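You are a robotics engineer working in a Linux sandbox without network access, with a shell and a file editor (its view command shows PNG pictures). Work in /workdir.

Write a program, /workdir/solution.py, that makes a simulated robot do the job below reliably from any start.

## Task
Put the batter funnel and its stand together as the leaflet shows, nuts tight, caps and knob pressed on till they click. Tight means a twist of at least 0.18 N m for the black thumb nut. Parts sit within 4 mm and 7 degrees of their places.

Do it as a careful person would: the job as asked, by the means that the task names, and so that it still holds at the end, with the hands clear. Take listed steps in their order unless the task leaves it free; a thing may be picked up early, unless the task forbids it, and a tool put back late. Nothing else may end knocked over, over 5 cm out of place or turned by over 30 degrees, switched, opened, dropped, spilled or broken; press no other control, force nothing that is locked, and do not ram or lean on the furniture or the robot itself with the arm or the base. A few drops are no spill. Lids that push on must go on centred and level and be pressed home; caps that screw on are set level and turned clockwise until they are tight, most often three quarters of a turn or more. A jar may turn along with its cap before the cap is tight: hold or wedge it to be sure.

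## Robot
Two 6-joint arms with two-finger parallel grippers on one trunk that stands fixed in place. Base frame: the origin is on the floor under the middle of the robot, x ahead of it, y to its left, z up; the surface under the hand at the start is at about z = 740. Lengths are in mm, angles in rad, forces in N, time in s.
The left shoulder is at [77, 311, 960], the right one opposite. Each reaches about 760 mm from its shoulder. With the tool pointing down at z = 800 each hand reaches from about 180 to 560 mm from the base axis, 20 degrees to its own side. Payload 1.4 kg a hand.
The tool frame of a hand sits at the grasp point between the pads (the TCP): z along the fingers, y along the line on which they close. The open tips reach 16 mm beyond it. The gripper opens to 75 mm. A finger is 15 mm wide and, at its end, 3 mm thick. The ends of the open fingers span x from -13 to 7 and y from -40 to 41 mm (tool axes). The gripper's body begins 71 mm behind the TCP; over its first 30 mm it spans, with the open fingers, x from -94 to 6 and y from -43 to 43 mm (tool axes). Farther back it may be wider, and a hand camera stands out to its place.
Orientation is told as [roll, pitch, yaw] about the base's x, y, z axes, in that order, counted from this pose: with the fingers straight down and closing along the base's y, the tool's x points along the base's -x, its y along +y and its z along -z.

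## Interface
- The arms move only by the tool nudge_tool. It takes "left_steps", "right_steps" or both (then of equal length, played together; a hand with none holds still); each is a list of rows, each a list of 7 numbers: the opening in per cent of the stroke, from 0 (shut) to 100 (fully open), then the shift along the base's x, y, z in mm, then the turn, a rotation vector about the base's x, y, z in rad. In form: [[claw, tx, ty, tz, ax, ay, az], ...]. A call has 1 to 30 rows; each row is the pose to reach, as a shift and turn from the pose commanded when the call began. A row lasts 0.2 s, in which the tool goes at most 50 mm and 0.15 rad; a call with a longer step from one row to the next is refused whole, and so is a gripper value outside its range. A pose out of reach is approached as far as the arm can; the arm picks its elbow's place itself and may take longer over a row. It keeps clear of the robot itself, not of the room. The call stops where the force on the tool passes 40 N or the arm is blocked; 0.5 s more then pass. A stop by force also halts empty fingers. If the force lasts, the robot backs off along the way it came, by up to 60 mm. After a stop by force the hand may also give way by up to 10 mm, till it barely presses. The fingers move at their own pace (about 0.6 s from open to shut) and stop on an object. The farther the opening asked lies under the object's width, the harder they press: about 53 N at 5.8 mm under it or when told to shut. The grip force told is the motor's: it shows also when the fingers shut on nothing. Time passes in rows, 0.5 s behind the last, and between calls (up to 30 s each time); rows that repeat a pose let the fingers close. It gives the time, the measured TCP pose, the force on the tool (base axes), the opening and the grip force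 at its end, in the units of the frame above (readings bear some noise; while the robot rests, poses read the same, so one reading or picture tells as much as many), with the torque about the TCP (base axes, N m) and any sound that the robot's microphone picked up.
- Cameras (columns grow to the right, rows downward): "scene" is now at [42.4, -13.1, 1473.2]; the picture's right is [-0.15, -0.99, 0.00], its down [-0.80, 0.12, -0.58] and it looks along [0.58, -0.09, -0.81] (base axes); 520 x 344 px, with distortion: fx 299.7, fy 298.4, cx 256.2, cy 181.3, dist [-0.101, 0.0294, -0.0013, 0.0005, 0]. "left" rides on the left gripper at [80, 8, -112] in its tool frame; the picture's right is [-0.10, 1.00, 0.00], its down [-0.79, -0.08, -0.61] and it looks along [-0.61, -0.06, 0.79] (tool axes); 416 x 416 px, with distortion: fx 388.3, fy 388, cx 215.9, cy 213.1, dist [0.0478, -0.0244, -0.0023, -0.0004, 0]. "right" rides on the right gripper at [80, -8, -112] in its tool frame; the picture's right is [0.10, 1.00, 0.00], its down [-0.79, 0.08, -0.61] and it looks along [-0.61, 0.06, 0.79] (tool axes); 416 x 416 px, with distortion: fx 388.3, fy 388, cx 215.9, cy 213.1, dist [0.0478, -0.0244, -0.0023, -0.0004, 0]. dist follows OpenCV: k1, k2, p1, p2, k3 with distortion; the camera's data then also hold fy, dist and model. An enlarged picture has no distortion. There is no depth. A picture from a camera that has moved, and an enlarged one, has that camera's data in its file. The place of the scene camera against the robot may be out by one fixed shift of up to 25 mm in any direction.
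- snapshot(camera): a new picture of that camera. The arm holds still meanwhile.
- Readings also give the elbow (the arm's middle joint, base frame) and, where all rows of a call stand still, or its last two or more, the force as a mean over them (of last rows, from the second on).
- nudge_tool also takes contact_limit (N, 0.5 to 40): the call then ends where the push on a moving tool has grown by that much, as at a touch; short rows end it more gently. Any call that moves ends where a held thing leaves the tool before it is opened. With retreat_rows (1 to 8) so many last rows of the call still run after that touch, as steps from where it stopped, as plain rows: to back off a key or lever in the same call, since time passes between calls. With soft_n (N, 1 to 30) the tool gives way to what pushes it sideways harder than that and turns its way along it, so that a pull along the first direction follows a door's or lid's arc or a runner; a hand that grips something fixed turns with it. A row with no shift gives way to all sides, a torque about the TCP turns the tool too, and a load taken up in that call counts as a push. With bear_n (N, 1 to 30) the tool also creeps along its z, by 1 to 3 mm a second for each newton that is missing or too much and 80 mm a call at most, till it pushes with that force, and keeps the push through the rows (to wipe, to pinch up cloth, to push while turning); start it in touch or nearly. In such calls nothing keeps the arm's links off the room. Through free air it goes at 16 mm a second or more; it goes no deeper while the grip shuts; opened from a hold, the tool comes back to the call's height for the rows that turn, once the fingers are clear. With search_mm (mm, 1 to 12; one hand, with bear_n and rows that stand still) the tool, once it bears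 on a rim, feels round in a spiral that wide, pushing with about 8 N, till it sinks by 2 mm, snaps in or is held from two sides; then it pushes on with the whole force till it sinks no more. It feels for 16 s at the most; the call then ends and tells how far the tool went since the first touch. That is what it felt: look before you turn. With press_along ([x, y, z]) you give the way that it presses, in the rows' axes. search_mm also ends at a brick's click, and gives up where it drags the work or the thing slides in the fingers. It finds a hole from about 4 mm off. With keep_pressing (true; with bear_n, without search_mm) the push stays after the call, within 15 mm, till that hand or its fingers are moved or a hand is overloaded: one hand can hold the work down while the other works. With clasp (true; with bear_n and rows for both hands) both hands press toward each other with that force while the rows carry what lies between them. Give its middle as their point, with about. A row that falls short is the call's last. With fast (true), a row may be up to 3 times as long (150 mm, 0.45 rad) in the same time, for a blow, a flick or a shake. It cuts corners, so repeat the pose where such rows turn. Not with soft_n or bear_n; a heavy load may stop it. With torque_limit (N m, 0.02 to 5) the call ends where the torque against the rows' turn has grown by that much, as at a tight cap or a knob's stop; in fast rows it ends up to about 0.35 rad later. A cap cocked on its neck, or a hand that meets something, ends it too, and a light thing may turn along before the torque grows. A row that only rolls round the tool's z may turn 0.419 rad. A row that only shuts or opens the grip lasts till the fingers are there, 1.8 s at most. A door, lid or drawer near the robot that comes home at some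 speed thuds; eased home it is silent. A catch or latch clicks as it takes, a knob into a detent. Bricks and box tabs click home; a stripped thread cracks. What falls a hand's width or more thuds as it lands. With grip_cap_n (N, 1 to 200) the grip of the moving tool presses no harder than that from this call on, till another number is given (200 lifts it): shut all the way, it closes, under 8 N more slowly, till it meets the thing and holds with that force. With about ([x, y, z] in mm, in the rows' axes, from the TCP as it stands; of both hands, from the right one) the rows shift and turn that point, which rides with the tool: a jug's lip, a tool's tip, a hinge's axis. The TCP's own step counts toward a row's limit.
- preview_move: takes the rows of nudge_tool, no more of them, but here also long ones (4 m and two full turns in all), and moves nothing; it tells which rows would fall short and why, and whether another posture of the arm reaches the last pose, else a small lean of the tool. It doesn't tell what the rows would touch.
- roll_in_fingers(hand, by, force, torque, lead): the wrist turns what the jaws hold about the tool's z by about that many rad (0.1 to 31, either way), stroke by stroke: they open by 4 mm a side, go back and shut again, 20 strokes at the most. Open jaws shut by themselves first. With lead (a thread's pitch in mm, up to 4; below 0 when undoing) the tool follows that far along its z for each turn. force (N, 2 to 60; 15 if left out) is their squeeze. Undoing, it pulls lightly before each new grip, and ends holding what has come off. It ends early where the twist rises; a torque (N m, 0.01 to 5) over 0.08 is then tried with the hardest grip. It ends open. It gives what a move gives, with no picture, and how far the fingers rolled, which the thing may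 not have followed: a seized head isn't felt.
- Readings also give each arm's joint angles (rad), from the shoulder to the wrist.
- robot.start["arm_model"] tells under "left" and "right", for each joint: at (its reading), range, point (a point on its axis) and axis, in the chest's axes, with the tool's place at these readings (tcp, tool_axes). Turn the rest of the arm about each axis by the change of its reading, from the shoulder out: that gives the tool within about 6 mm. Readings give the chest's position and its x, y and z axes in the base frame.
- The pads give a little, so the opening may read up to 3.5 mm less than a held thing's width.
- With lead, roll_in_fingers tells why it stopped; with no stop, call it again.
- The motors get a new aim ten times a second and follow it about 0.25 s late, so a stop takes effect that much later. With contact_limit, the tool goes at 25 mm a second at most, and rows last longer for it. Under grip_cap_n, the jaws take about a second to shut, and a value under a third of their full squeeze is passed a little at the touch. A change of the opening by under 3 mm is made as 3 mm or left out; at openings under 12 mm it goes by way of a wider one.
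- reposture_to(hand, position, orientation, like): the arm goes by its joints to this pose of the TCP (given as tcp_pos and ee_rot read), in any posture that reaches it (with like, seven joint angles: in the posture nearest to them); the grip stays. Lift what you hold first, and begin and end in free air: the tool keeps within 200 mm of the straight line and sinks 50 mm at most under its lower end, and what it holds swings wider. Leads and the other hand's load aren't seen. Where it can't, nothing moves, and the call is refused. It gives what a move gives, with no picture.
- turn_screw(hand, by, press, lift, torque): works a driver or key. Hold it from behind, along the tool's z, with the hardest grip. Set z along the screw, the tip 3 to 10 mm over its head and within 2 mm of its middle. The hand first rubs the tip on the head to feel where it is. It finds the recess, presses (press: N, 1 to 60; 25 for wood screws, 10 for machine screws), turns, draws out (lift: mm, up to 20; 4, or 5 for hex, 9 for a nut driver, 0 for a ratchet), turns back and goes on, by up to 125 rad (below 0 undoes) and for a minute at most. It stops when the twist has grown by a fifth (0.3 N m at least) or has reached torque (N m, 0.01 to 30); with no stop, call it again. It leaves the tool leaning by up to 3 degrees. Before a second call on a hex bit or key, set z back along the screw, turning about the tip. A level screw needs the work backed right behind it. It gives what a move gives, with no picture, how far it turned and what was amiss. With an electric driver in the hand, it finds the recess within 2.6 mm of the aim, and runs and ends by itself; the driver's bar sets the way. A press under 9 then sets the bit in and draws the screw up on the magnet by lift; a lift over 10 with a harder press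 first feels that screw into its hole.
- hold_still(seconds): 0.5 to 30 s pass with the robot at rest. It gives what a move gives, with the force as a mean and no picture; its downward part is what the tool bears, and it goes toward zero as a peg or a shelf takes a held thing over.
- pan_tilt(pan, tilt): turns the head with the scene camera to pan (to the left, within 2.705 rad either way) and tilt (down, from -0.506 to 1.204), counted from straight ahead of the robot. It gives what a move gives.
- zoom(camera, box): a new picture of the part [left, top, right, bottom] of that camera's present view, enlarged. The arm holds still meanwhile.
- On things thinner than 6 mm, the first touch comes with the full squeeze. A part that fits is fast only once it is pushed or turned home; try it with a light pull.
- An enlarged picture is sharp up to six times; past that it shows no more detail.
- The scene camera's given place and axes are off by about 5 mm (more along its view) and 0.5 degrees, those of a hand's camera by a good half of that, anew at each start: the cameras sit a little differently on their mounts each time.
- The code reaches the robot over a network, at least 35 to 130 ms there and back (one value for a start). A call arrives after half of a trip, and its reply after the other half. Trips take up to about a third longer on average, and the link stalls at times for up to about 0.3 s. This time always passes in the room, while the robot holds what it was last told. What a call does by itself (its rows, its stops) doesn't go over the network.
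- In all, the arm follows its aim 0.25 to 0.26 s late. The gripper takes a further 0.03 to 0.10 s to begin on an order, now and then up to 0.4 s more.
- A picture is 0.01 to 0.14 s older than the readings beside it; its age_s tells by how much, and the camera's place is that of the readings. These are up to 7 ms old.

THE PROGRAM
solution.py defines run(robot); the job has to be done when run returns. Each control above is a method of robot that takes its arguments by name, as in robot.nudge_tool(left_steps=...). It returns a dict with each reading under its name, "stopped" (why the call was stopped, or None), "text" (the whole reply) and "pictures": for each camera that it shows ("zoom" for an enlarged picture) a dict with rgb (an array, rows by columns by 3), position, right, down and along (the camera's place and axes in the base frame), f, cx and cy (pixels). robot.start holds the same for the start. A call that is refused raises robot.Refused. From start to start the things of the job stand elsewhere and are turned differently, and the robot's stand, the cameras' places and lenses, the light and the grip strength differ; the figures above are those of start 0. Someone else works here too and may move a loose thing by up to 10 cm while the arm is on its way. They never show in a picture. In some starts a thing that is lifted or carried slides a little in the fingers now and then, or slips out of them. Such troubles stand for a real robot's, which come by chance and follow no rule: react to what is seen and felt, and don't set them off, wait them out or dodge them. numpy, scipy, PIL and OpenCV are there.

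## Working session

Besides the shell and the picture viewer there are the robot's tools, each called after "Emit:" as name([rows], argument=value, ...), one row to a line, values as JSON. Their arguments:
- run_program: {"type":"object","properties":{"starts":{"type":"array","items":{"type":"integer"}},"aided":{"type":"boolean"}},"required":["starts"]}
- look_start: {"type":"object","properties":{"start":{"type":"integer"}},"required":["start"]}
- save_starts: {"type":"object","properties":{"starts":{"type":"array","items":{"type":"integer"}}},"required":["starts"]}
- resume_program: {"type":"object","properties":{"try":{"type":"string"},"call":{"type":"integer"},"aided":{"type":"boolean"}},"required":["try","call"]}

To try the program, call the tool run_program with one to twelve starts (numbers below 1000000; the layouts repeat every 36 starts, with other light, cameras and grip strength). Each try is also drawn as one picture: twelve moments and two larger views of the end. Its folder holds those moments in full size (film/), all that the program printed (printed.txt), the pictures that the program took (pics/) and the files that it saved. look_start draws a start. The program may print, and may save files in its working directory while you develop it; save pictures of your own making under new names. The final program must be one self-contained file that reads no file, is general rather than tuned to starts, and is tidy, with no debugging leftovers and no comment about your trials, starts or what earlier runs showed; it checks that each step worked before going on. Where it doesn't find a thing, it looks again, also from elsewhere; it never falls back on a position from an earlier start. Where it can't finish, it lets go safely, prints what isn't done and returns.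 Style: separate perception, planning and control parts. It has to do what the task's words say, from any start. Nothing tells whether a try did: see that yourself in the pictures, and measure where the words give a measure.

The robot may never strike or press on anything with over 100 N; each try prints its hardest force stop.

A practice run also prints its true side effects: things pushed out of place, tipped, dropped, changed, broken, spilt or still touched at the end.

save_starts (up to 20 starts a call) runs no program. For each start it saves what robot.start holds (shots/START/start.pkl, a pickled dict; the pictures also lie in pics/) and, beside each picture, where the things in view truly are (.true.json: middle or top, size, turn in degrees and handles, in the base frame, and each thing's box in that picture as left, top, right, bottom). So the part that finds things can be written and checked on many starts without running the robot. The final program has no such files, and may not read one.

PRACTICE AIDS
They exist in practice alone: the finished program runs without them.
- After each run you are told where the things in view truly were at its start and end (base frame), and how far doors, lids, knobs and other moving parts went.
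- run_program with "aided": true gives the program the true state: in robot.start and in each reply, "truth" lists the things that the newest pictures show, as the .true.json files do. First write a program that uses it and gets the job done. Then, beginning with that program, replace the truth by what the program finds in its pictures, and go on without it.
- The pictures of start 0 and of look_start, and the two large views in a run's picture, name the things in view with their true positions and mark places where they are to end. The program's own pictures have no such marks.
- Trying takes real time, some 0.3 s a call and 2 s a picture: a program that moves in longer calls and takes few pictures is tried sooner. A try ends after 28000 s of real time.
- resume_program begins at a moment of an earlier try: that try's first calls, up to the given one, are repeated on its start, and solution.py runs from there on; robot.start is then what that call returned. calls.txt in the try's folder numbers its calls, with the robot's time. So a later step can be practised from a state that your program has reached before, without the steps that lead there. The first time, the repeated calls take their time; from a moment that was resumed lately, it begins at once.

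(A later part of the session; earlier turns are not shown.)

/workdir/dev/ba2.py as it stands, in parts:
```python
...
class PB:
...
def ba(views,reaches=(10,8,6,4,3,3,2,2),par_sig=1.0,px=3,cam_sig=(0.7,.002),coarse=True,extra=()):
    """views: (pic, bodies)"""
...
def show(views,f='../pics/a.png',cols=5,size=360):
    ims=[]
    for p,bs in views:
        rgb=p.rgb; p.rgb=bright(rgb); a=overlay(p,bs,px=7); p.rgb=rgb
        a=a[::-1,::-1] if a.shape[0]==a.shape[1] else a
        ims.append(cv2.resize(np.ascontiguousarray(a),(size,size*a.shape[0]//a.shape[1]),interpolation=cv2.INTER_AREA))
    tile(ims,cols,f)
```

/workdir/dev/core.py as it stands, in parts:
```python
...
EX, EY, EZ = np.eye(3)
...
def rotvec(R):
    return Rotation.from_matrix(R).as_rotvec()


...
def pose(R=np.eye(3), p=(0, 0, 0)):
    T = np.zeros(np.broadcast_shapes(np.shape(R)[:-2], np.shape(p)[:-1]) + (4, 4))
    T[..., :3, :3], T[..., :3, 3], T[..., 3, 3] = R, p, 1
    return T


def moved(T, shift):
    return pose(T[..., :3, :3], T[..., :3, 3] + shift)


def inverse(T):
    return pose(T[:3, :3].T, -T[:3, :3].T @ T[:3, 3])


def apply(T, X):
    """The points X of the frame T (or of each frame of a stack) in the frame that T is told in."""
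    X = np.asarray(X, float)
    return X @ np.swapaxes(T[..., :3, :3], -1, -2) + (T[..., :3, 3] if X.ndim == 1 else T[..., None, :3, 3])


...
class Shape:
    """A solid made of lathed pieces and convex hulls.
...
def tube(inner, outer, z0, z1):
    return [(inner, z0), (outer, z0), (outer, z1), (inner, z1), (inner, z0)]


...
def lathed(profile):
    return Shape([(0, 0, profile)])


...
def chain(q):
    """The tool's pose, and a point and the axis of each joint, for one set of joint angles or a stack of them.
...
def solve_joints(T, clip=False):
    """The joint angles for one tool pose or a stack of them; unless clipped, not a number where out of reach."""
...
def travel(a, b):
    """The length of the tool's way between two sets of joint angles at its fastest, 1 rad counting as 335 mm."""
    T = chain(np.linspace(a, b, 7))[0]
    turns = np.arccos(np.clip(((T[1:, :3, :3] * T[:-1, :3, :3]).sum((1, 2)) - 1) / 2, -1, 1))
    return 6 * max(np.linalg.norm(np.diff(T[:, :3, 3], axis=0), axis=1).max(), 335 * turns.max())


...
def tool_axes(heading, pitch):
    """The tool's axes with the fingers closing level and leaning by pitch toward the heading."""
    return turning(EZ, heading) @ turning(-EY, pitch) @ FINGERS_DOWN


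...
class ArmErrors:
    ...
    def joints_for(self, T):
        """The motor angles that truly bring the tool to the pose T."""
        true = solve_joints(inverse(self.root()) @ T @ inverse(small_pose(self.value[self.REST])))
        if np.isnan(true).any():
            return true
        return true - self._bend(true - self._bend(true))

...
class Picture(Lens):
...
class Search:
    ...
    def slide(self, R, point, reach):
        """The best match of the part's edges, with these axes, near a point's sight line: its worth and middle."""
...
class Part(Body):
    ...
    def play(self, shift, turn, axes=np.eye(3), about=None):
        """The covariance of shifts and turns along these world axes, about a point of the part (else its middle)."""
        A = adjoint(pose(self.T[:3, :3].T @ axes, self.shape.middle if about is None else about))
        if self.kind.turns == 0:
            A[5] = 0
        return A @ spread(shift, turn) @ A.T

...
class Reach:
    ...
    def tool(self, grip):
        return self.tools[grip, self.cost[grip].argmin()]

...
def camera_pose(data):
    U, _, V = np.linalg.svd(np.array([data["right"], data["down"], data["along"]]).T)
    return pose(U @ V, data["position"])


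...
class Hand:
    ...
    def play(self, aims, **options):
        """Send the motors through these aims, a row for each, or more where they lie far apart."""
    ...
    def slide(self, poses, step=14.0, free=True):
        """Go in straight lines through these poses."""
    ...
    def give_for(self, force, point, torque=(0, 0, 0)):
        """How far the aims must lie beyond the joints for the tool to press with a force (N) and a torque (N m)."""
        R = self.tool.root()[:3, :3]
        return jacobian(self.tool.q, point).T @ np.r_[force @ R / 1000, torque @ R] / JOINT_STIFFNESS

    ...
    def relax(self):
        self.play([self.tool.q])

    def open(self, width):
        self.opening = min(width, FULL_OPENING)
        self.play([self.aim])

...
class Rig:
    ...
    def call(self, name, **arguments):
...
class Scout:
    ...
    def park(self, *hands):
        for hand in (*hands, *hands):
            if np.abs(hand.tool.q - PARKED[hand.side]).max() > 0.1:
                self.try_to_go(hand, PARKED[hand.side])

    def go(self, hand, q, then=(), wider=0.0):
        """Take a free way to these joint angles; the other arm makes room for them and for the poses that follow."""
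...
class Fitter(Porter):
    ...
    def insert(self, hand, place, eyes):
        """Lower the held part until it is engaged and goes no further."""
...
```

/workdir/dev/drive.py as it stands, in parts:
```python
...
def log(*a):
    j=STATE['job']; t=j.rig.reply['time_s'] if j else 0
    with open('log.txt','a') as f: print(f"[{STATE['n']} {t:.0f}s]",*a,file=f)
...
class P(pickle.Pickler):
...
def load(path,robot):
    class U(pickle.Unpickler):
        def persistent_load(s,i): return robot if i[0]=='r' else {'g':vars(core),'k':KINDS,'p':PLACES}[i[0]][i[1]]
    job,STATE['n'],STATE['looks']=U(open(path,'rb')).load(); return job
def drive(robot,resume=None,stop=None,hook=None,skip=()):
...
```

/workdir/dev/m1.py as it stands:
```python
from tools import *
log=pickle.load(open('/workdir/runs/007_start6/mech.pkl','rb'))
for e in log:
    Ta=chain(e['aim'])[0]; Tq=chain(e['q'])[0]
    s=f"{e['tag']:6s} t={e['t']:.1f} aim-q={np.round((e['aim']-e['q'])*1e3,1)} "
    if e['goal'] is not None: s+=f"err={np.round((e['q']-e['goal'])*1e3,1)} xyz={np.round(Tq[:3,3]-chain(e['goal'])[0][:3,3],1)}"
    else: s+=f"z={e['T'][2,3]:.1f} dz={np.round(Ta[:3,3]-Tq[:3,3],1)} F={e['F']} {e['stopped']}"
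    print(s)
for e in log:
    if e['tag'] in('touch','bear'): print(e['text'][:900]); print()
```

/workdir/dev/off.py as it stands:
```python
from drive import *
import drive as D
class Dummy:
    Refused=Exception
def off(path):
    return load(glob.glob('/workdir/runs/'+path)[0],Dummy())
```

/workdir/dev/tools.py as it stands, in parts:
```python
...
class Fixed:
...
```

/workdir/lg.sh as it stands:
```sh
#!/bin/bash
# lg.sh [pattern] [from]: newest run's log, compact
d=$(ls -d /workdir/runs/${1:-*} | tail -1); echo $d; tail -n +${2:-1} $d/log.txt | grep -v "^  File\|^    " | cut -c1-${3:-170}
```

View /workdir/pics/a.png

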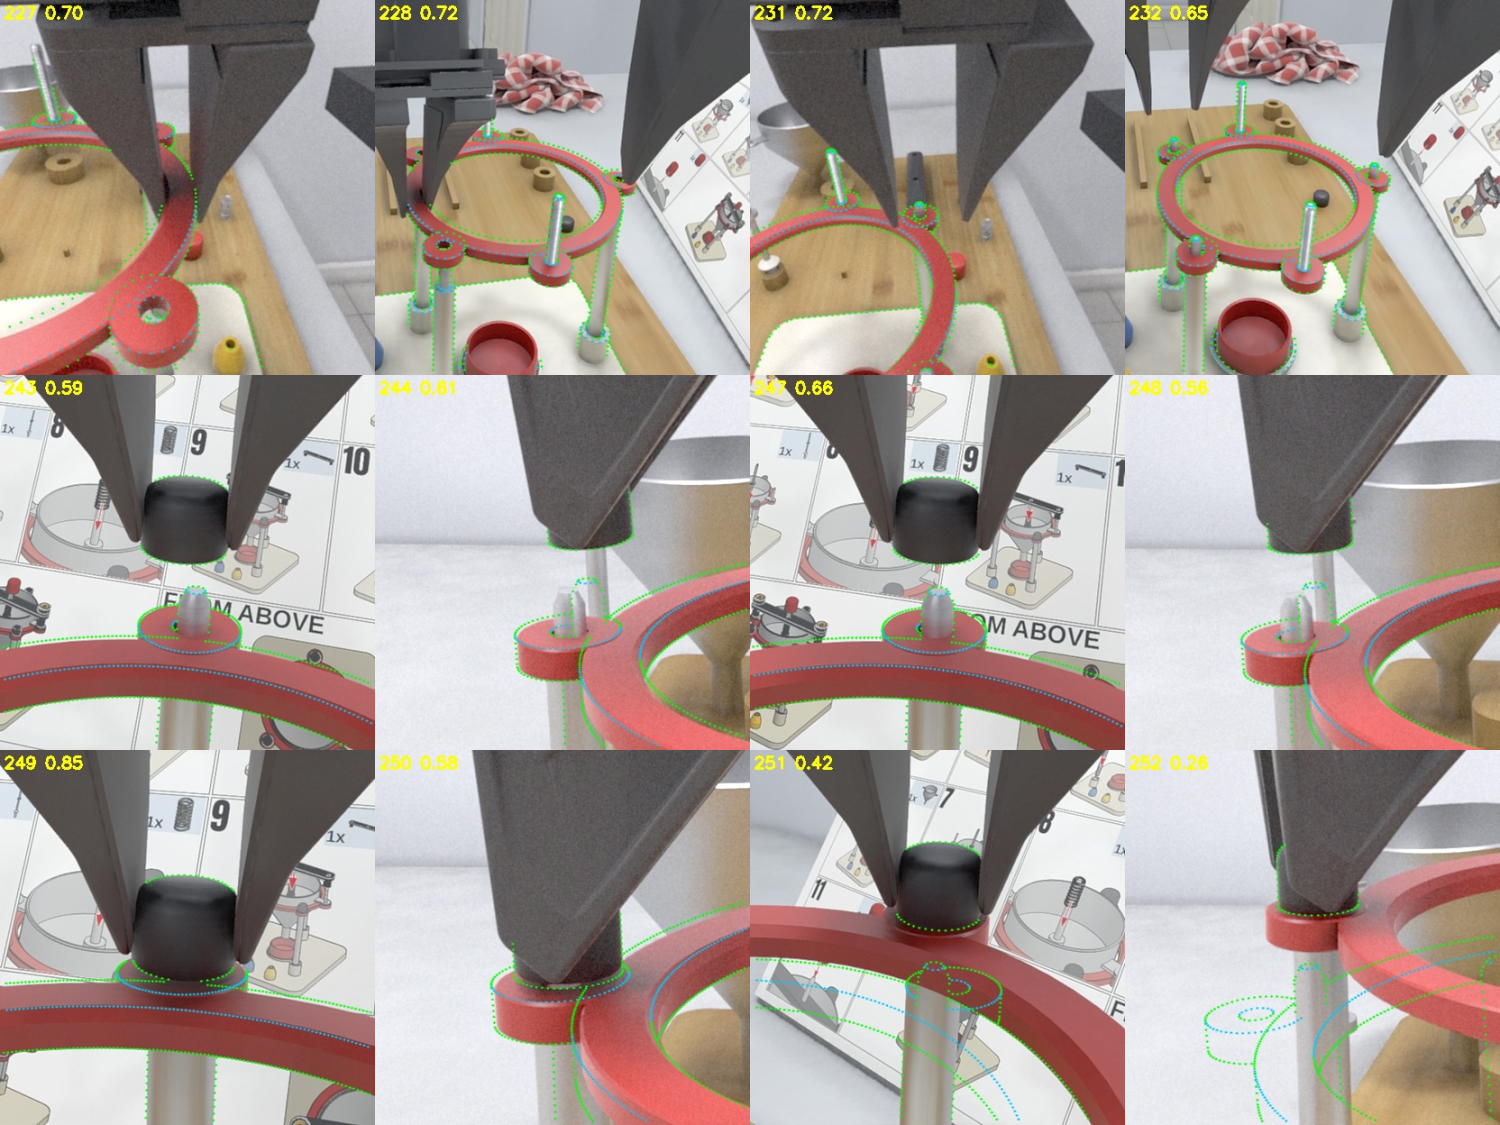

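```bash
cd /workdir && ls runs/022_start11/pics | sed -n '95,135p' | tr '\n' ' '; echo; cat dev/ba2.py | head -120
```

```text
431_zoom.json 431_zoom.png 432_zoom.json 432_zoom.png 441_zoom.json 441_zoom.png 442_zoom.json 442_zoom.png 444_zoom.json 444_zoom.png 445_zoom.json 445_zoom.png 449_zoom.json 449_zoom.png 450_zoom.json 450_zoom.png 451_zoom.json 451_zoom.png 452_zoom.json 452_zoom.png 453_zoom.json 453_zoom.png 454_zoom.json 454_zoom.png 455_zoom.json 455_zoom.png 456_zoom.json 456_zoom.png 458_left.json 458_left.png 465_left.json 465_left.png 473_left.json 473_left.png 478_zoom.json 478_zoom.png 479_zoom.json 479_zoom.png 483_zoom.json 483_zoom.png 484_zoom.json 
from tools import *
class PB:
    def __init__(s,fn,par,T,sig=(2,0.0),free=None):
        s.fn=fn; s.par=par; s.T=T; s.sig=np.sqrt(np.diag(spread(*sig))); s.free=list(par) if free is None else free; s.shape=fn(par)
def ba(views,reaches=(10,8,6,4,3,3,2,2),par_sig=1.0,px=3,cam_sig=(0.7,.002),coarse=True,extra=()):
    """views: (pic, bodies)"""
    bodies=[]
    for v in views:
        for b in v[1]:
            if b not in bodies: bodies.append(b)
    N=6*len(views); idx={}
    for b in bodies:
        idx[id(b)]=N;N+=6
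        for k in b.free:
            if (id(b.par),k) not in idx: idx[id(b.par),k]=N;N+=1
    cs=np.sqrt(np.diag(spread(*cam_sig))); total=np.zeros(N)
    piv=[p.T@pose(p=[0,0,140]) for p,_ in views]
    if coarse:
        for i,(pic,bs) in enumerate(views):
            parts=[]
            for b in bs:
                E=visible_edges(pic,b,bs,5)
                if len(E)<3: continue
                u,n,m=edge_geometry(pic,b.T,E); parts.append((u,n,-m@adjoint(inverse(b.T)@piv[i])*cs*1.6))
            x=search_offset(pic,*[np.vstack([p[k] for p in parts]) for k in range(3)])*1.6
            pic.T=piv[i]@small_pose(x*cs)@inverse(piv[i])@pic.T; total[6*i:6*i+6]+=x
    for reach in reaches:
        rows=[]; alt={id(b):[b.fn({**b.par,k:b.par[k]+1e-3}) for k in b.free] for b in bodies}
        for i,(pic,bs) in enumerate(views):
            for b in bs:
                E=visible_edges(pic,b,list(bs)+list(extra),px)
                if len(E)<3: continue
                u,n,m=edge_geometry(pic,b.T,E); G=np.einsum('ni,nij->nj',n,m)
                r=reach*(1 if pic.f[0]>1000 else .6); r=max(1.5,round(r*2)/2)
                off,w=pic.nearest_edges(u,n,r)
                cols=[*range(6*i,6*i+6),*range(idx[id(b)],idx[id(b)]+6)]; J=[-G@adjoint(inverse(b.T)@piv[i])*cs,G*b.sig]
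                e=apply(inverse(b.T),pic.T[:3,3]); step=px*np.linalg.norm(e-b.shape.middle)/pic.f[0]
                from scipy.spatial import cKDTree
                for k,sh in zip(b.free,alt[id(b)]):
                    E2=sh.edges(e,step); dd,j=cKDTree(np.c_[E2[:,:3],E2[:,6:9]]).query(np.c_[E[:,:3],E[:,6:9]])
                    d=(E2[j,:3]-E[:,:3])/1e-3; d[np.abs(d).max(1)>60]=0
                    cols.append(idx[id(b.par),k]); J.append((d*G[:,:3]).sum(1)[:,None]*par_sig)
                rows.append((np.array(cols),np.hstack(J),off,w*.3,r/4))
        x=np.zeros(N)
        for _ in range(5):
            H=np.eye(N);r=-total.copy()
            for c,J,off,w,s in rows:
                ww=w/(1+((off-J@x[c])/s)**2); H[np.ix_(c,c)]+=J.T@(J*ww[:,None]); r[c]+=J.T@(ww*off)
            x=np.linalg.solve(H,r)
        total+=x
        for i,(pic,bs) in enumerate(views): pic.T=piv[i]@small_pose(x[6*i:6*i+6]*cs)@inverse(piv[i])@pic.T
        done=set()
        for b in bodies:
            b.T=b.T@small_pose(b.sig*x[idx[id(b)]:idx[id(b)]+6])
            for k in b.free:
                if (id(b.par),k) not in done: b.par[k]+=par_sig*x[idx[id(b.par),k]]; done.add((id(b.par),k))
        for b in bodies: b.shape=b.fn(b.par)
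    seen=set()
    for b in bodies:
        if id(b.par) not in seen: print('  ',{k:round(float(v),2) for k,v in b.par.items()},b.T[:3,3])
        seen.add(id(b.par))
def lathe(text):
    def fn(p): return Shape([(0,0,eval(text,dict(p,fillet=fillet)))])
    return fn
def fillet(r,z,rad,top=True):
    a=np.linspace(0,np.pi/2,5)
    return [(r-rad+rad*np.cos(t),z-rad+rad*np.sin(t)) for t in a] if top else [(r-rad+rad*np.sin(t),z+rad-rad*np.cos(t)) for t in a]
def show(views,f='../pics/a.png',cols=5,size=360):
    ims=[]
    for p,bs in views:
        rgb=p.rgb; p.rgb=bright(rgb); a=overlay(p,bs,px=7); p.rgb=rgb
        a=a[::-1,::-1] if a.shape[0]==a.shape[1] else a
        ims.append(cv2.resize(np.ascontiguousarray(a),(size,size*a.shape[0]//a.shape[1]),interpolation=cv2.INTER_AREA))
    tile(ims,cols,f)
```

```bash
cd /workdir && ls runs/022_start11/pics | grep png | sed -n '40,100p' | tr '\n' ' '; cat runs/022_start11/pics/479_zoom.json; sed -n 515,520p runs/022_start11/calls.txt; cat mont.py
```

```text
412_zoom.png 413_zoom.png 414_zoom.png 417_left.png 420_left.png 424_left.png 427_zoom.png 428_zoom.png 431_zoom.png 432_zoom.png 441_zoom.png 442_zoom.png 444_zoom.png 445_zoom.png 449_zoom.png 450_zoom.png 451_zoom.png 452_zoom.png 453_zoom.png 454_zoom.png 455_zoom.png 456_zoom.png 458_left.png 465_left.png 473_left.png 478_zoom.png 479_zoom.png 483_zoom.png 484_zoom.png 492_zoom.png 493_zoom.png 497_zoom.png 498_zoom.png 499_zoom.png 500_zoom.png 501_zoom.png 502_zoom.png 503_zoom.png 505_left.png 508_left.png 515_left.png 518_left.png 519_zoom.png 523_left.png 524_zoom.png 532_left.png 533_zoom.png 537_left.png 538_zoom.png 539_zoom.png 540_zoom.png 541_zoom.png 542_zoom.png 543_zoom.png 544_zoom.png 545_zoom.png 548_zoom.png 550_zoom.png 557_zoom.png 560_zoom.png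 561_zoom.png {"position": [345.0, -344.7, 868.8], "right": [-0.971, 0.23, -0.0649], "down": [-0.0402, 0.1106, 0.9931], "along": [0.2356, 0.9669, -0.0981], "f": 942.1, "cx": 265.5, "cy": 264.5, "age_s": 0.104}515 444.9 s nudge_tool
516 449.2 s nudge_tool
517 449.2 s zoom
518 449.4 s zoom
519 450.5 s nudge_tool
520 451.3 s nudge_tool
import sys
from PIL import Image
def mont(files,out,cols=2,scale=1.0):
    ims=[Image.open(f).convert('RGB') for f in files]
    ims=[i.resize((int(i.width*scale),int(i.height*scale)),Image.LANCZOS) for i in ims]
    w=max(i.width for i in ims);h=max(i.height for i in ims)
    rows=(len(ims)+cols-1)//cols
    M=Image.new('RGB',(w*cols,h*rows))
    for k,i in enumerate(ims): M.paste(i,((k%cols)*w,(k//cols)*h))
    M.save(out)
if __name__=='__main__':
    mont(sys.argv[4:],sys.argv[1],int(sys.argv[2]),float(sys.argv[3]))
```

```bash
cd /workdir && ls runs/022_start11/pics | grep png | sed -n '100,135p' | tr '\n' ' '; python3 - <<'E'
import cv2,numpy as np,json
d='runs/022_start11/pics/'
ims=[]
for n in ['519_zoom','524_zoom','533_zoom','538_zoom','560_zoom','561_zoom']:
    im=cv2.imread(d+n+'.png'); im=np.uint8(np.clip((im/np.percentile(im,99))**.65*245,0,255))[::-1,::-1]
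    ims.append(cv2.resize(np.ascontiguousarray(im),(500,500),interpolation=cv2.INTER_CUBIC))
cv2.imwrite('pics/a.png',np.vstack([np.hstack(ims[:3]),np.hstack(ims[3:])]))
E
```

```text
561_zoom.png 566_zoom.png 567_zoom.png 577_zoom.png 578_zoom.png 584_zoom.png 585_zoom.png 593_zoom.png 594_zoom.png 599_zoom.png 600_zoom.png 611_zoom.png 612_zoom.png 621_zoom.png 622_zoom.png 636_zoom.png 644_zoom.png 651_zoom.png 659_zoom.png 660_zoom.png 661_zoom.png 662_zoom.png 663_zoom.png 664_zoom.png 665_zoom.png 667_zoom.png 675_zoom.png 683_zoom.png 686_zoom.png 687_zoom.png 693_zoom.png 694_zoom.png 
```

View /workdir/pics/a.png

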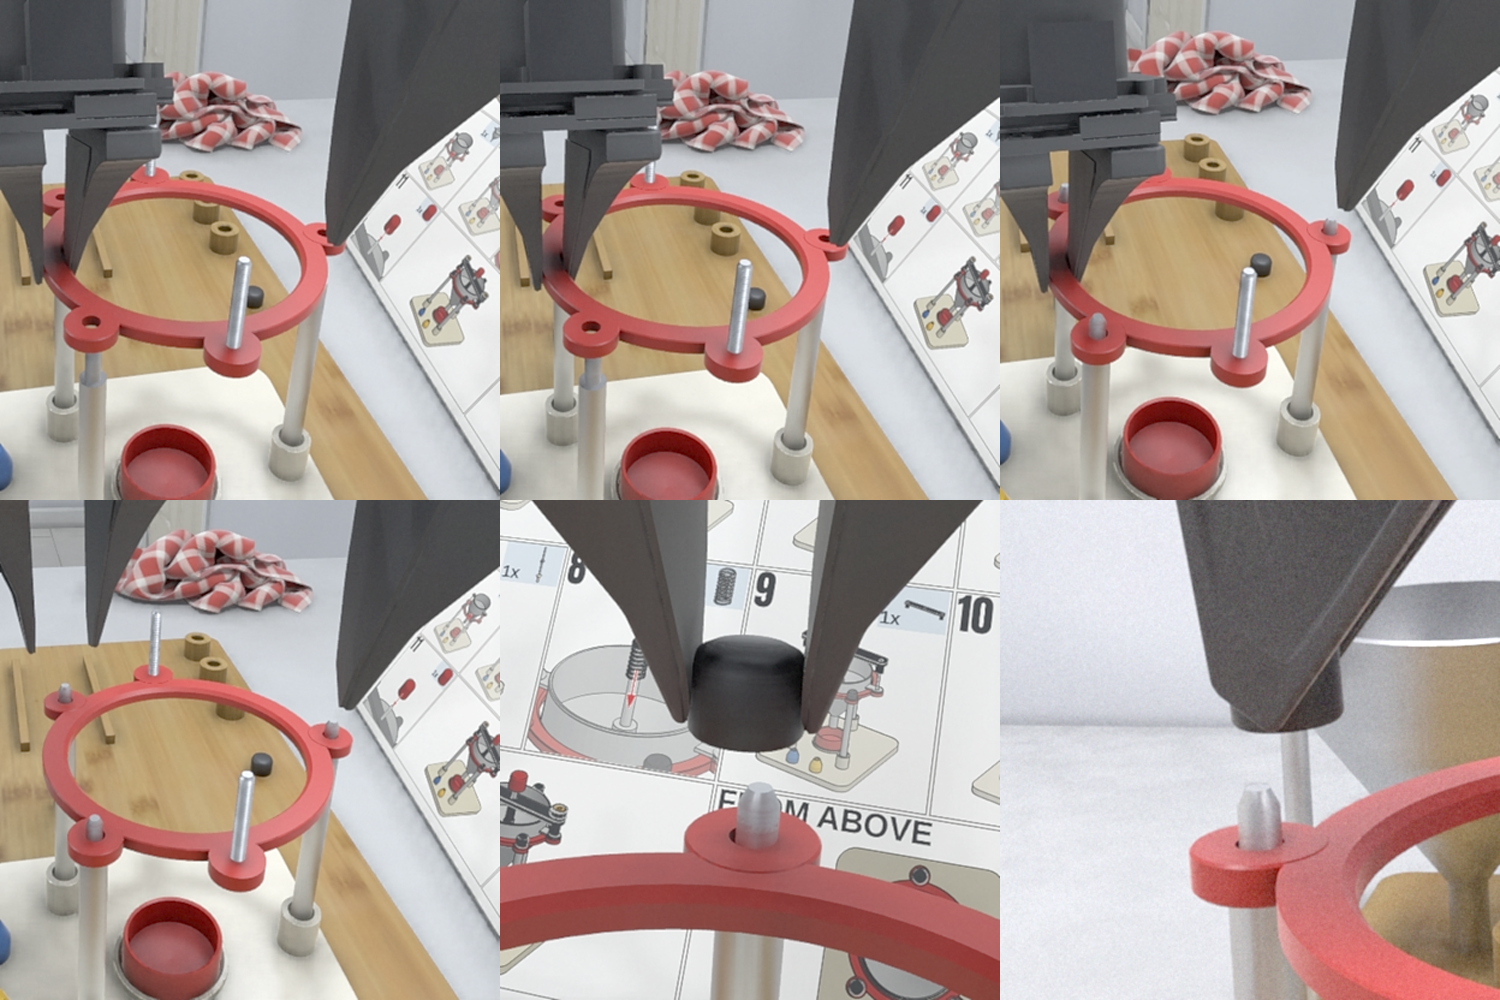

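```bash
cd /workdir/dev && cat > t12.py <<'E'
from off import *
from ba2 import *
import json
def runpic(job,run,n,side):
    f=glob.glob(f'/workdir/runs/{run}/pics/{n:03d}_*.png')[0]; data=json.load(open(f[:-3]+'json')); data['rgb']=cv2.imread(f)[:,:,::-1].copy()
    hand=job.rig.hands[side=='r']; mount=np.mean(hand.mounts,0); U,_,V=np.linalg.svd(mount[:3,:3]); mount[:3,:3]=U@V
    hand.tool.q=solve_joints(moved(camera_pose(data)@inverse(mount),-hand.foot),clip=True)
    return Picture(data,Fixed(hand.camera.T.copy()))
if __name__=='__main__':
    job=off('022_start11/ck/0496_7.pkl')
    def ring(p):
        body=[(p['ri'],p['z0']),(p['ro'],p['z0']),(p['ro'],p['z1']),(p['rc'],p['z1']),(p['ri'],p['zc']),(p['ri'],p['z0'])]
        return Shape([(0,0,body)]+[(x/76*p['R'],y/76*p['R'],tube(p['rh'],p['rl'],0,p['zl'])) for x,y in SOCKETS]
          +[(x/76*p['S'],y/76*p['S'],[(0,0),(p['rs'],0),(p['rs'],p['zs']),(p['st'],p['zs']),(p['st'],p['top']-1.5),(2,p['top']),(0,p['top'])]) for x,y in STUDS])
    par=dict(ri=57.5,ro=70.2,z0=0.,z1=6.8,rc=60.,zc=4.,R=76.,rh=4.3,rl=11.5,zl=7.,S=76.,rs=11.5,zs=7.,st=3.,top=47.)
    F=job.scene.fitted
    R=PB(ring,par,F['carrier ring'].T.copy(),(2,.02))
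    leg=lambda p: lathed([(0,0),(5,0),(6,1),(6,p['sh']),(p['rp'],p['sh']),(p['rp'],p['zt']),(p['rt'],p['top']),(0,p['top'])])
    lp=dict(sh=136.,rp=3.5,zt=148.9,rt=2.,top=152.)
    legs=[PB(leg,lp,F[n].T.copy(),(1,.02)) for n in LEGS]
    plate=PB(lambda p:PLATE,{},job.scene.plate.T.copy(),(.01,.0001))
    V=[(runpic(job,'022_start11',n,s),bs) for n,s,bs in [(537,'l',[R,*legs,plate]),(538,'r',[R,*legs,plate]),(560,'r',[R,legs[0]]),(561,'l',[R,legs[0]]),(566,'r',[R,legs[0]]),(567,'l',[R,legs[0]])]]
    ba(V,reaches=(12,10,8,6,4,3,3,2,2,2),cam_sig=(2.5,.006))
    for l in legs: print(l.T[:3,3],apply(l.T,150*EZ))
    print(rotvec(R.T[:3,:3])*1000)
    show(V,cols=3,size=500)
E
python3 t12.py
```

```text
   {'ri': 58.3, 'ro': 70.02, 'z0': -0.07, 'z1': 6.21, 'rc': 60.34, 'zc': 4.26, 'R': 75.58, 'rh': 3.79, 'rl': 11.38, 'zl': 6.51, 'S': 75.97, 'rs': 11.37, 'zs': 6.64, 'st': 2.69, 'top': 46.79} [  0.2   0.3 903.3]
   {'sh': 136.0, 'rp': 3.5, 'zt': 148.72, 'rt': 2.06, 'top': 151.98} [ 75.9  -0.1 767. ]
   {} [  0.1   0.3 766. ]
[ 75.9  -0.1 767. ] [ 75.9  -0.2 917. ]
[-53.7  53.8 766.7] [-53.4  53.9 916.7]
[-53.8 -53.7 766.8] [-53.8 -53.6 916.8]
[0.6 0.2 0.5]
```

View /workdir/pics/a.png

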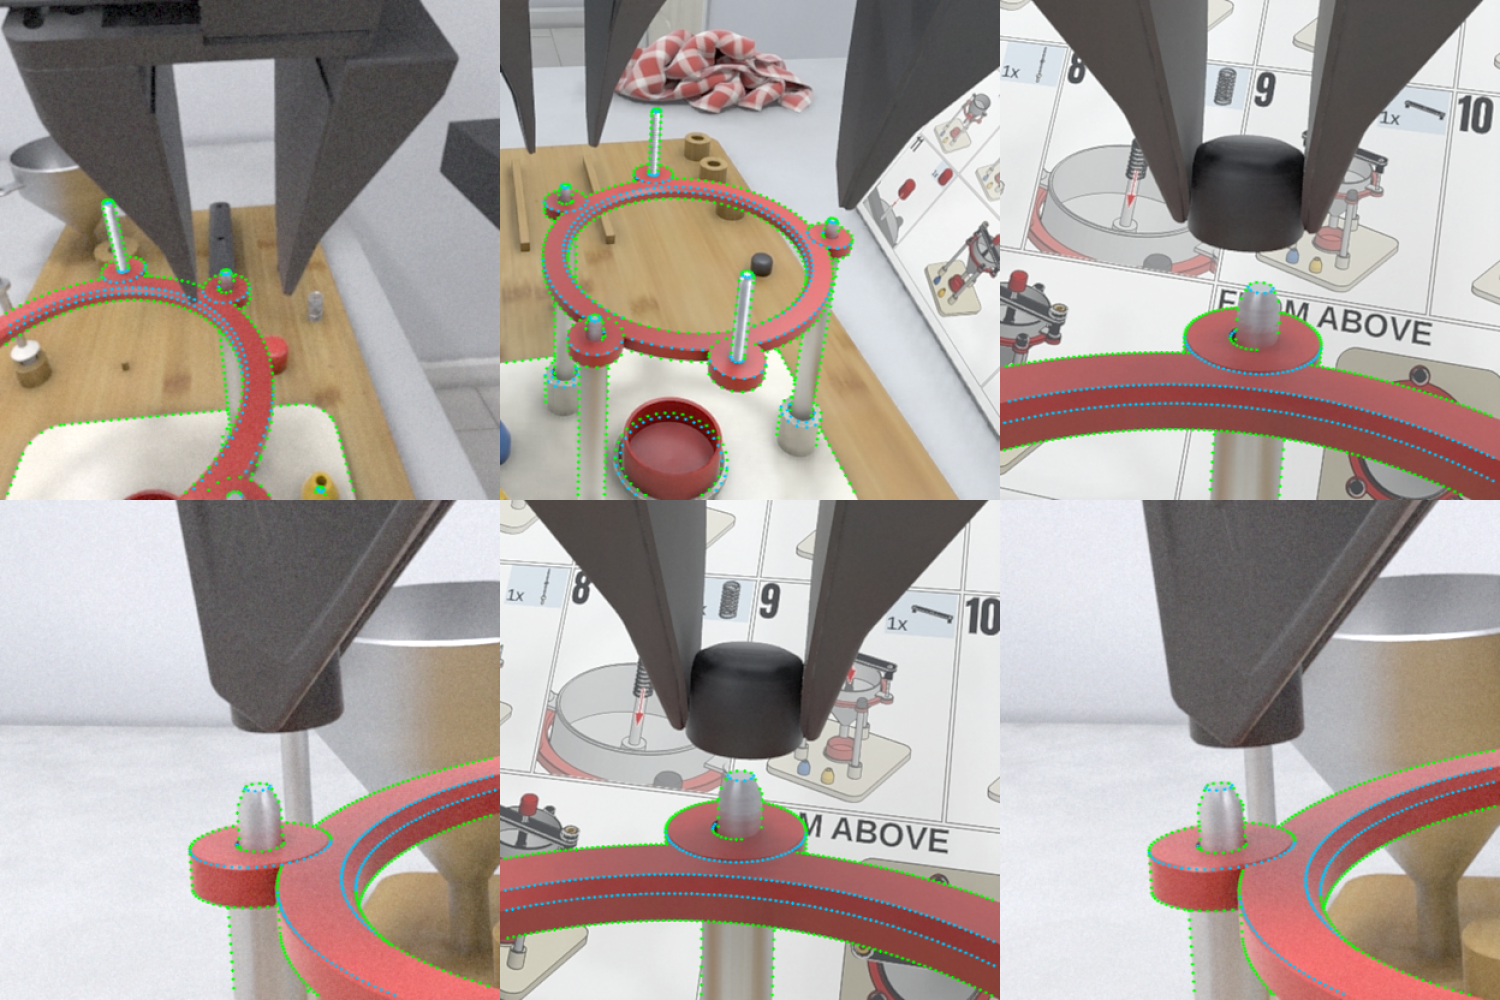

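```bash
cd /workdir && ls dev; grep -l "snap" runs/*/log.txt runs/*/printed.txt 2>/dev/null; grep -h -B6 -A6 "snap" runs/01[1-6]*/log.txt | cut -c1-220 | head -70; grep -h "STOPPED" runs/*/log.txt | cut -d']' -f2 | sort | uniq -c | sort -rn | head -20
```

```text
__pycache__
all10.sh
ba.py
ba2.py
cad.py
cal.pkl
cal2.pkl
core.py
drive.py
emu.py
exp1.py
f1.py
f2.py
f3.py
f4.py
f5.py
f6.py
final.py
g1.py
kin.py
log.txt
m1.py
off.py
p1.py
probe_common.py
t1.py
t10.py
t11.py
t12.py
t2.py
t3.py
t4.py
t5.py
t6.py
t7.py
t8.py
t9.py
tools.py
v1.py
vis.py
runs/009_start13/log.txt
runs/005_start0/printed.txt
runs/005_start1/printed.txt
      2  STOPPED stopped in row 15 (right hand): the torque grew by the amount asked; the commanded pose is now the measured one
      1  STOPPED stopped in row 8 (right hand): the arm was blocked; the commanded pose is now the measured one
      1  STOPPED stopped in row 6 (right hand): the arm was blocked; the commanded pose is now the measured one
      1  STOPPED stopped in row 5 (right hand): the torque grew by the amount asked; the commanded pose is now the measured one
      1  STOPPED stopped in row 5 (right hand): the arm was blocked; the commanded pose is now the measured one
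      1  STOPPED stopped in row 4 (right hand): the torque grew by the amount asked; the commanded pose is now the measured one
      1  STOPPED stopped in row 30 (right hand): the torque grew by the amount asked; the commanded pose is now the measured one
      1  STOPPED stopped in row 3 (right hand): the torque grew by the amount asked; the commanded pose is now the measured one
      1  STOPPED stopped in row 18 (right hand): the torque grew by the amount asked; the commanded pose is now the measured one
      1  STOPPED stopped in row 12 (right hand): the torque grew by the amount asked; the commanded pose is now the measured one
      1  STOPPED stopped in row 1 (right hand): the arm was blocked (hand on something outside); the commanded pose is now the measured one
```

```bash
cd /workdir && grep -B14 -A12 "snap" runs/009_start13/log.txt | cut -c1-220 | head -60; grep -n "def press" -A22 dev/m1.py dev/p1.py dev/t[1-9].py | head -80; grep -h "press" runs/01[0-6]*/log.txt | cut -c1-200 | head -40; sed -n 1,30p runs/022_start11/printed.txt | cut -c1-200
```

```text
[258 300s] look 67 l 0.48 s5.6 cap:0.67/80/2.1 leg:0.79/53/3.3 carrier ring:0.43/566/3.1
[260 301s] look 68 r 0.53 s3.2 cap:0.76/55/0.8 leg:0.98/73/1.4 carrier ring:0.45/550/1.4
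[262 303s] steer left [ 0.65 -0.29 -1.52  0.03 -0.91 -3.78] 1
[263 303s] look 69 l 0.34 s2.3 cap:0.73/74/0.1 leg:0.20/55/0.2 carrier ring:0.30/593/0.4
[264 303s] look 70 r 0.49 s2.6 cap:0.53/58/0.2 leg:0.97/78/0.2 carrier ring:0.42/562/0.2
[269 307s] steer left [-0.76 -1.83  1.51 -3.87 -0.79 -8.91] 4
[270 309s] entered 9.775853298320158 [-3.32  3.14 -9.78  0.01  0.02  0.  ]
[273 311s] steer left [-0.15 -0.38 -1.82 -1.8  -7.93  8.76] 2
[274 311s] look 71 l 0.41 s2.8 cap:0.67/72/0.1 leg:0.89/55/0.8 carrier ring:0.33/577/0.9
[275 311s] look 72 r 0.48 s1.9 cap:0.68/57/0.3 leg:0.96/78/0.1 carrier ring:0.39/556/0.1
[280 315s] steer left [  1.21  -1.23   4.39 -15.95 -25.94   5.51] 4
[281 316s] entered 3.0630321816680635 [-1.87  1.41 -3.06  0.    0.   -0.  ]
[282 317s] down 2.0974939082423134 [2.4, -2.4, 0.4]
[283 319s] press 10 -0.8925563444478257 ['chest axes: [[1.0, 0.0, 0.0001], [0.0, 1.0, 0.0], [-0.0001, 0.0, 1.0]]', 'head pan, tilt: [0.002, 1.1]'] [0.3, -0.8, 8.3]
[284 319s] TEXT heard: snap
[284 320s] press 20 -5.171806361645508 ['head pan, tilt: [0.002, 1.1]', 'heard: snap'] [1.9, -1.2, 17.5]
[285 322s] press 30 -14.357021851035483 ['chest axes: [[1.0, 0.0, 0.0004], [0.0, 1.0, 0.0], [-0.0004, 0.0, 1.0]]', 'head pan, tilt: [0.002, 1.1]'] [-0.3, 0.0, 25.8]
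[289 326s] look 73 l 0.97 s2.2 cap:0.97/96/1.8 leg:1.00/12/0.7
[290 326s] look 74 r 0.95 s2.0 cap:0.93/103/1.2 leg:1.00/38/0.1
[290 326s] fitted cap on the far leg [-0.14  0.16  0.02] [ 0.01 -0.03  1.  ]
[290 326s] CHECKPOINT 8 real 359 cpu 3
[290 326s] ===== cap on the left leg
[290 326s] Traceback (most recent call last):
  File "/workdir/dev/drive.py", line 72, in drive
    checkpoint(job,str(k)); log('=====',place.name); job.fit(place)
                                                     ~~~~~~~^^^^^^^
  File "/workdir/dev/core.py", line 1745, in fit
    hand, tool, stopover = self.plan(part, place)
cap on the far leg: stopped in row 6 (right hand): the arm was blocked; the commanded pose is now the measured one
cap on the far leg: stopped in row 1 (right hand): the arm was blocked (hand on something outside); the commanded pose is now the measured one
cap on the far leg: stopped in row 8 (right hand): the arm was blocked; the commanded pose is now the measured one
cap on the far leg: this grip doesn't reach its place
cap on the far leg: stopped in row 5 (right hand): the arm was blocked; the commanded pose is now the measured one
cap on the far leg: this grip doesn't reach its place
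cap on the far leg: it can't be made out in the fingers
cap on the far leg: it can't be made out in the fingers
failed
```

```bash
cd /workdir && cat > dev/p2.py <<'E'
from drive import *
def hook(job):
    rig=job.rig; hand=rig.hands[1]; job.park(rig.hands[0])
    hand.opening=0
    for spot in ([60,-125,752.],[140,-60,752.]):
        tool=pose(tool_axes(0.5,0.7),spot); tip=np.array([7,0,15.5]); tool=moved(tool,-tool[:3,:3]@tip)
        job.go(hand,hand.tool.joints_for(moved(tool,45*EZ)))
        hand.slide([moved(tool,5*EZ)]); hand.slide([moved(tool,-2*EZ)],2.5,free=False)
        q0=hand.tool.q
        def attempt(label,aims,**o):
            try: hand.play(aims,**o); s='ok'
            except Trouble as t: s=str(t)[:60]
            T=chain(aims[-1])[0]; Q=chain(hand.tool.q)[0]
            log(label,s,'lag',np.linalg.norm((T-Q)[:3,3]),np.linalg.norm(rotvec(T[:3,:3]@Q[:3,:3].T)),rig.reply['right_wrist_force'],apply(hand.T,tip))
            return s=='ok'
        for f in (8,12,15,18,21,24,27,30,33):
            if not attempt(f'step {f}',[q0+hand.give_for(-f*EZ,tip)]): break
        hand.relax()
        for f,n in ((20,1),(20,2),(20,6),(28,2),(28,3),(28,8)):
            g=hand.give_for(-f*EZ,tip); attempt(f'ramp {f} {n}',[q0+g*s for s in np.linspace(0,1,n+1)[1:]]); hand.relax()
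        hand.slide([moved(tool,45*EZ)])
E
cat > solution.py <<'E'
import sys; sys.path.insert(0,'/workdir/dev')
from drive import *
import p2
def run(robot): drive(robot,resume='021_start11/ck/0305_end.pkl',hook=p2.hook)
E
```

```text
(no output)
```

Emit:
resume_program(try="021_start11", call=305)

```text
start 11: the program ran to its end; ended at 318 s after 41 calls; force stops 0; side effects: none; picture: runs/023_start11/film.png
truly, at the start (base frame, mm): stand leg middle [610.0, 297.0, 828.0], turned -90.0 degrees; stand leg middle [610.0, 239.0, 828.0], turned -90.0 degrees; drip cup middle [507.0, 147.0, 763.0], turned -10.0 degrees; narrow nozzle middle [491.0, -222.0, 763.0], turned -136.0 degrees; wide nozzle middle [337.0, -171.0, 763.0], turned -114.0 degrees; carrier ring middle [463.0, 280.0, 785.0], turned -90.0 degrees; steel batter funnel middle [595.0, -381.0, 815.0], turned -134.0 degrees; valve rod middle [600.0, -185.0, 832.0], turned -90.0 degrees; valve spring middle [356.0, -229.0, 765.0], turned -94.0 degrees; valve bridge middle [440.0, -340.0, 765.0], turned -90.0 degrees; leg cap middle [298.0, -9.0, 747.0], turned -8.0 degrees; leg cap middle [444.0, 129.0, 759.0], turned -5.0 degrees; leg cap middle [607.0, 149.0, 759.0], turned 76.0 degrees; black thumb nut middle [370.0, -300.0, 759.0], turned -90.0 degrees; black thumb nut middle [335.0, -436.0, 759.0], turned -42.0 degrees; valve knob middle [401.0, -177.0, 763.0], turned 118.0 degrees
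truly, at the end (base frame, mm): stand leg middle [610.0, 355.0, 828.0], turned -90.0 degrees; stand leg middle [610.0, 297.0, 828.0], turned -90.0 degrees; stand leg middle [610.0, 239.0, 828.0], turned -90.0 degrees; drip cup middle [485.0, -31.0, 777.0], turned -58.0 degrees; narrow nozzle middle [387.0, -6.0, 777.0], turned -93.0 degrees; wide nozzle middle [387.0, -54.0, 777.0], turned -128.0 degrees; carrier ring middle [463.0, 280.0, 785.0], turned -90.0 degrees; steel batter funnel middle [595.0, -381.0, 815.0], turned -134.0 degrees; valve rod middle [600.0, -185.0, 832.0], turned -90.0 degrees; valve spring middle [356.0, -229.0, 765.0], turned -94.0 degrees; valve bridge middle [440.0, -340.0, 765.0], turned -90.0 degrees; leg cap middle [298.0, -9.0, 747.0], turned -8.0 degrees; leg cap middle [444.0, 129.0, 759.0], turned -5.0 degrees; leg cap middle [607.0, 149.0, 759.0], turned 76.0 degrees; black thumb nut middle [370.0, -300.0, 759.0], turned -90.0 degrees; valve knob middle [401.0, -177.0, 763.0], turned 118.0 degrees
```

```bash
cd /workdir && ./lg.sh | grep -v STOPPED
```

```text
/workdir/runs/023_start11
[310 270s] step 8 ok lag 59.41274151905285 0.176900991685302 [0.9, 1.1, 7.9] [  60.  -125.7  751.4]
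[311 271s] step 12 ok lag 86.09383802645743 0.25549888793218933 [-0.3, 0.2, 9.0] [  57.6 -124.9  749.4]
[312 272s] step 15 stopped in row 1 (right hand): the arm was blocked (hand on  lag 115.0674993550181 0.3465767695098777 [-0.4, -0.8, -0.9] [  64.4 -123.7  754.8]
[314 275s] ramp 20 1 stopped in row 4 (right hand): the arm was blocked (hand on  lag 154.36603933332287 0.4628721243544203 [2.0, 0.8, 0.4] [  65.9 -122.8  754.7]
[316 278s] ramp 20 2 stopped in row 4 (right hand): the arm was blocked (hand on  lag 152.82638500664692 0.4669059493816551 [2.2, -0.1, 0.5] [  66.  -122.7  754.1]
[318 281s] ramp 20 6 stopped in row 6 (right hand): the arm was blocked (hand on  lag 153.50900420806636 0.47001784066139923 [1.0, -0.2, 0.5] [  65.1 -121.6  753. ]
[320 284s] ramp 28 2 stopped in row 6 (right hand): the arm was blocked (hand on  lag 213.99331094652666 0.6854235442815093 [-1.9, -1.0, 2.5] [  69.4 -120.3  755.3]
[322 287s] ramp 28 3 stopped in row 6 (right hand): the arm was blocked (hand on  lag 217.801476604798 0.6808697786441967 [-2.5, -0.1, 2.5] [  71.5 -120.4  755.7]
[324 290s] ramp 28 8 stopped in row 8 (right hand): the arm was blocked (hand on  lag 218.0435170817256 0.66922533878791 [-1.7, -0.4, 1.3] [  73.5 -119.6  755.8]
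[330 298s] step 8 ok lag 69.77928582763116 0.19013939203466837 [-0.4, 0.8, 7.8] [139.3 -59.5 750.8]
[331 298s] step 12 ok lag 102.10247627149711 0.28104098712251796 [5.1, 0.3, 9.7] [137.5 -59.2 749.3]
[332 300s] step 15 stopped in row 1 (right hand): the arm was blocked (hand on  lag 135.62545041732452 0.3840775898220488 [0.2, 0.5, 0.0] [144.5 -57.4 755. ]
[334 302s] ramp 20 1 stopped in row 4 (right hand): the arm was blocked (hand on  lag 177.16766767067216 0.4960963009580724 [-4.1, -1.2, 4.2] [142.5 -58.3 752.8]
[336 305s] ramp 20 2 stopped in row 4 (right hand): the arm was blocked (hand on  lag 176.43704011831454 0.500174657408808 [-2.7, -1.8, 3.9] [143.6 -59.5 752.6]
[338 308s] ramp 20 6 stopped in row 6 (right hand): the arm was blocked (hand on  lag 176.84756875434405 0.501515074385154 [-4.1, -2.4, 4.0] [142.4 -59.1 752.6]
[340 311s] ramp 28 2 stopped in row 6 (right hand): the arm was blocked (hand on  lag 244.5478419372866 0.7089111021935641 [-5.7, -1.6, 1.4] [146.6 -57.6 754.5]
[342 313s] ramp 28 3 stopped in row 6 (right hand): the arm was blocked (hand on  lag 242.53561599500648 0.6963978334127685 [-7.5, -2.6, 2.0] [145.6 -57.1 753. ]
[344 316s] ramp 28 8 stopped in row 8 (right hand): the arm was blocked (hand on  lag 244.3074660273746 0.6907336387339 [-6.8, -2.4, 1.7] [147.7 -57.  753.5]
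```

```bash
cd /workdir && cat > dev/p2.py <<'E'
from drive import *
def hook(job):
    rig=job.rig; hand=rig.hands[1]; job.park(rig.hands[0])
    hand.opening=0
    for spot,heading,pitch in (([140,-60,752.],0.5,0.7),([60,-125,752.],0.3,0.35)):
        tool=pose(tool_axes(heading,pitch),spot); tip=np.array([7,0,15.5]); tool=moved(tool,-tool[:3,:3]@tip)
        job.go(hand,hand.tool.joints_for(moved(tool,45*EZ)))
        def touch():
            hand.slide([moved(tool,8*EZ)]); hand.slide([moved(tool,-2*EZ)],2.5,free=False); return hand.tool.q
        def attempt(label,aims,**o):
            t0=rig.reply['time_s']
            try: hand.play(aims,**o); s='ok'
            except Trouble as t: s=str(t)[:150]
            log(label,len(aims),s,round(rig.reply['time_s']-t0,1),rig.reply['right_wrist_force'],apply(hand.T,tip))
            return s=='ok'
        for f,hold,down in ((24,15,0),(24,2,1),(32,2,1),(50,2,1)):
            q0=touch(); g=hand.give_for(-f*EZ,tip); n=int(travel(q0,q0+g)/46)+1; up=[q0+g*s for s in np.linspace(0,1,n+1)[1:]]
            attempt(f'{f} N up {n} hold {hold} down {down}',up+[up[-1]]*hold+(up[-2::-1]+[q0] if down else [])); hand.relax()
        for f in (15,25):
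            q0=touch(); t0=rig.reply['time_s']
            r=rig.call('nudge_tool',right_steps=[[0,0,0,0,0,0,0]]*8,bear_n=f,press_along=[0,0,-1]); log('bear',f,r['time_s']-t0,r['right_wrist_force'],apply(hand.T,tip),r['stopped']); hand.aim=hand.tool.q
            r=rig.call('hold_still',seconds=0.5); log('after',r['right_wrist_force'],apply(hand.T,tip))
            try: hand.play([hand.tool.joints_for(moved(hand.T,150*EZ))],contact_limit=0.5)
            except Trouble as t: log(str(t)[:50])
            log('aim check',apply(hand.T,tip)); hand.aim=hand.tool.q
        hand.slide([moved(tool,45*EZ)])
E
```

```text
(no output)
```

Emit:
resume_program(try="021_start11", call=305)

```text
start 11: the program ran to its end; ended at 347 s after 57 calls; force stops 0; side effects: none; picture: runs/024_start11/film.png
truly, at the start (base frame, mm): stand leg middle [610.0, 297.0, 828.0], turned -90.0 degrees; stand leg middle [610.0, 239.0, 828.0], turned -90.0 degrees; drip cup middle [507.0, 147.0, 763.0], turned -10.0 degrees; narrow nozzle middle [491.0, -222.0, 763.0], turned -136.0 degrees; wide nozzle middle [337.0, -171.0, 763.0], turned -114.0 degrees; carrier ring middle [463.0, 280.0, 785.0], turned -90.0 degrees; steel batter funnel middle [595.0, -381.0, 815.0], turned -134.0 degrees; valve rod middle [600.0, -185.0, 832.0], turned -90.0 degrees; valve spring middle [356.0, -229.0, 765.0], turned -94.0 degrees; valve bridge middle [440.0, -340.0, 765.0], turned -90.0 degrees; leg cap middle [298.0, -9.0, 747.0], turned -8.0 degrees; leg cap middle [444.0, 129.0, 759.0], turned -5.0 degrees; leg cap middle [607.0, 149.0, 759.0], turned 76.0 degrees; black thumb nut middle [370.0, -300.0, 759.0], turned -90.0 degrees; black thumb nut middle [335.0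, -436.0, 759.0], turned -42.0 degrees; valve knob middle [401.0, -177.0, 763.0], turned 118.0 degrees
truly, at the end (base frame, mm): stand leg middle [610.0, 355.0, 828.0], turned -90.0 degrees; stand leg middle [610.0, 297.0, 828.0], turned -90.0 degrees; stand leg middle [610.0, 239.0, 828.0], turned -90.0 degrees; drip cup middle [485.0, -31.0, 777.0], turned -58.0 degrees; narrow nozzle middle [387.0, -6.0, 777.0], turned -93.0 degrees; wide nozzle middle [387.0, -54.0, 777.0], turned -128.0 degrees; carrier ring middle [464.0, 280.0, 785.0], turned -90.0 degrees; steel batter funnel middle [595.0, -381.0, 815.0], turned -134.0 degrees; valve rod middle [600.0, -185.0, 832.0], turned -90.0 degrees; valve spring middle [356.0, -229.0, 765.0], turned -94.0 degrees; valve bridge middle [440.0, -340.0, 765.0], turned -90.0 degrees; leg cap middle [298.0, -9.0, 747.0], turned -8.0 degrees; leg cap middle [444.0, 129.0, 759.0], turned -5.0 degrees; leg cap middle [607.0, 149.0, 759.0], turned 76.0 degrees; black thumb nut middle [370.0, -300.0, 759.0], turned -90.0 degrees; valve knob middle [401.0, -177.0, 763.0], turned 118.0 degrees
```

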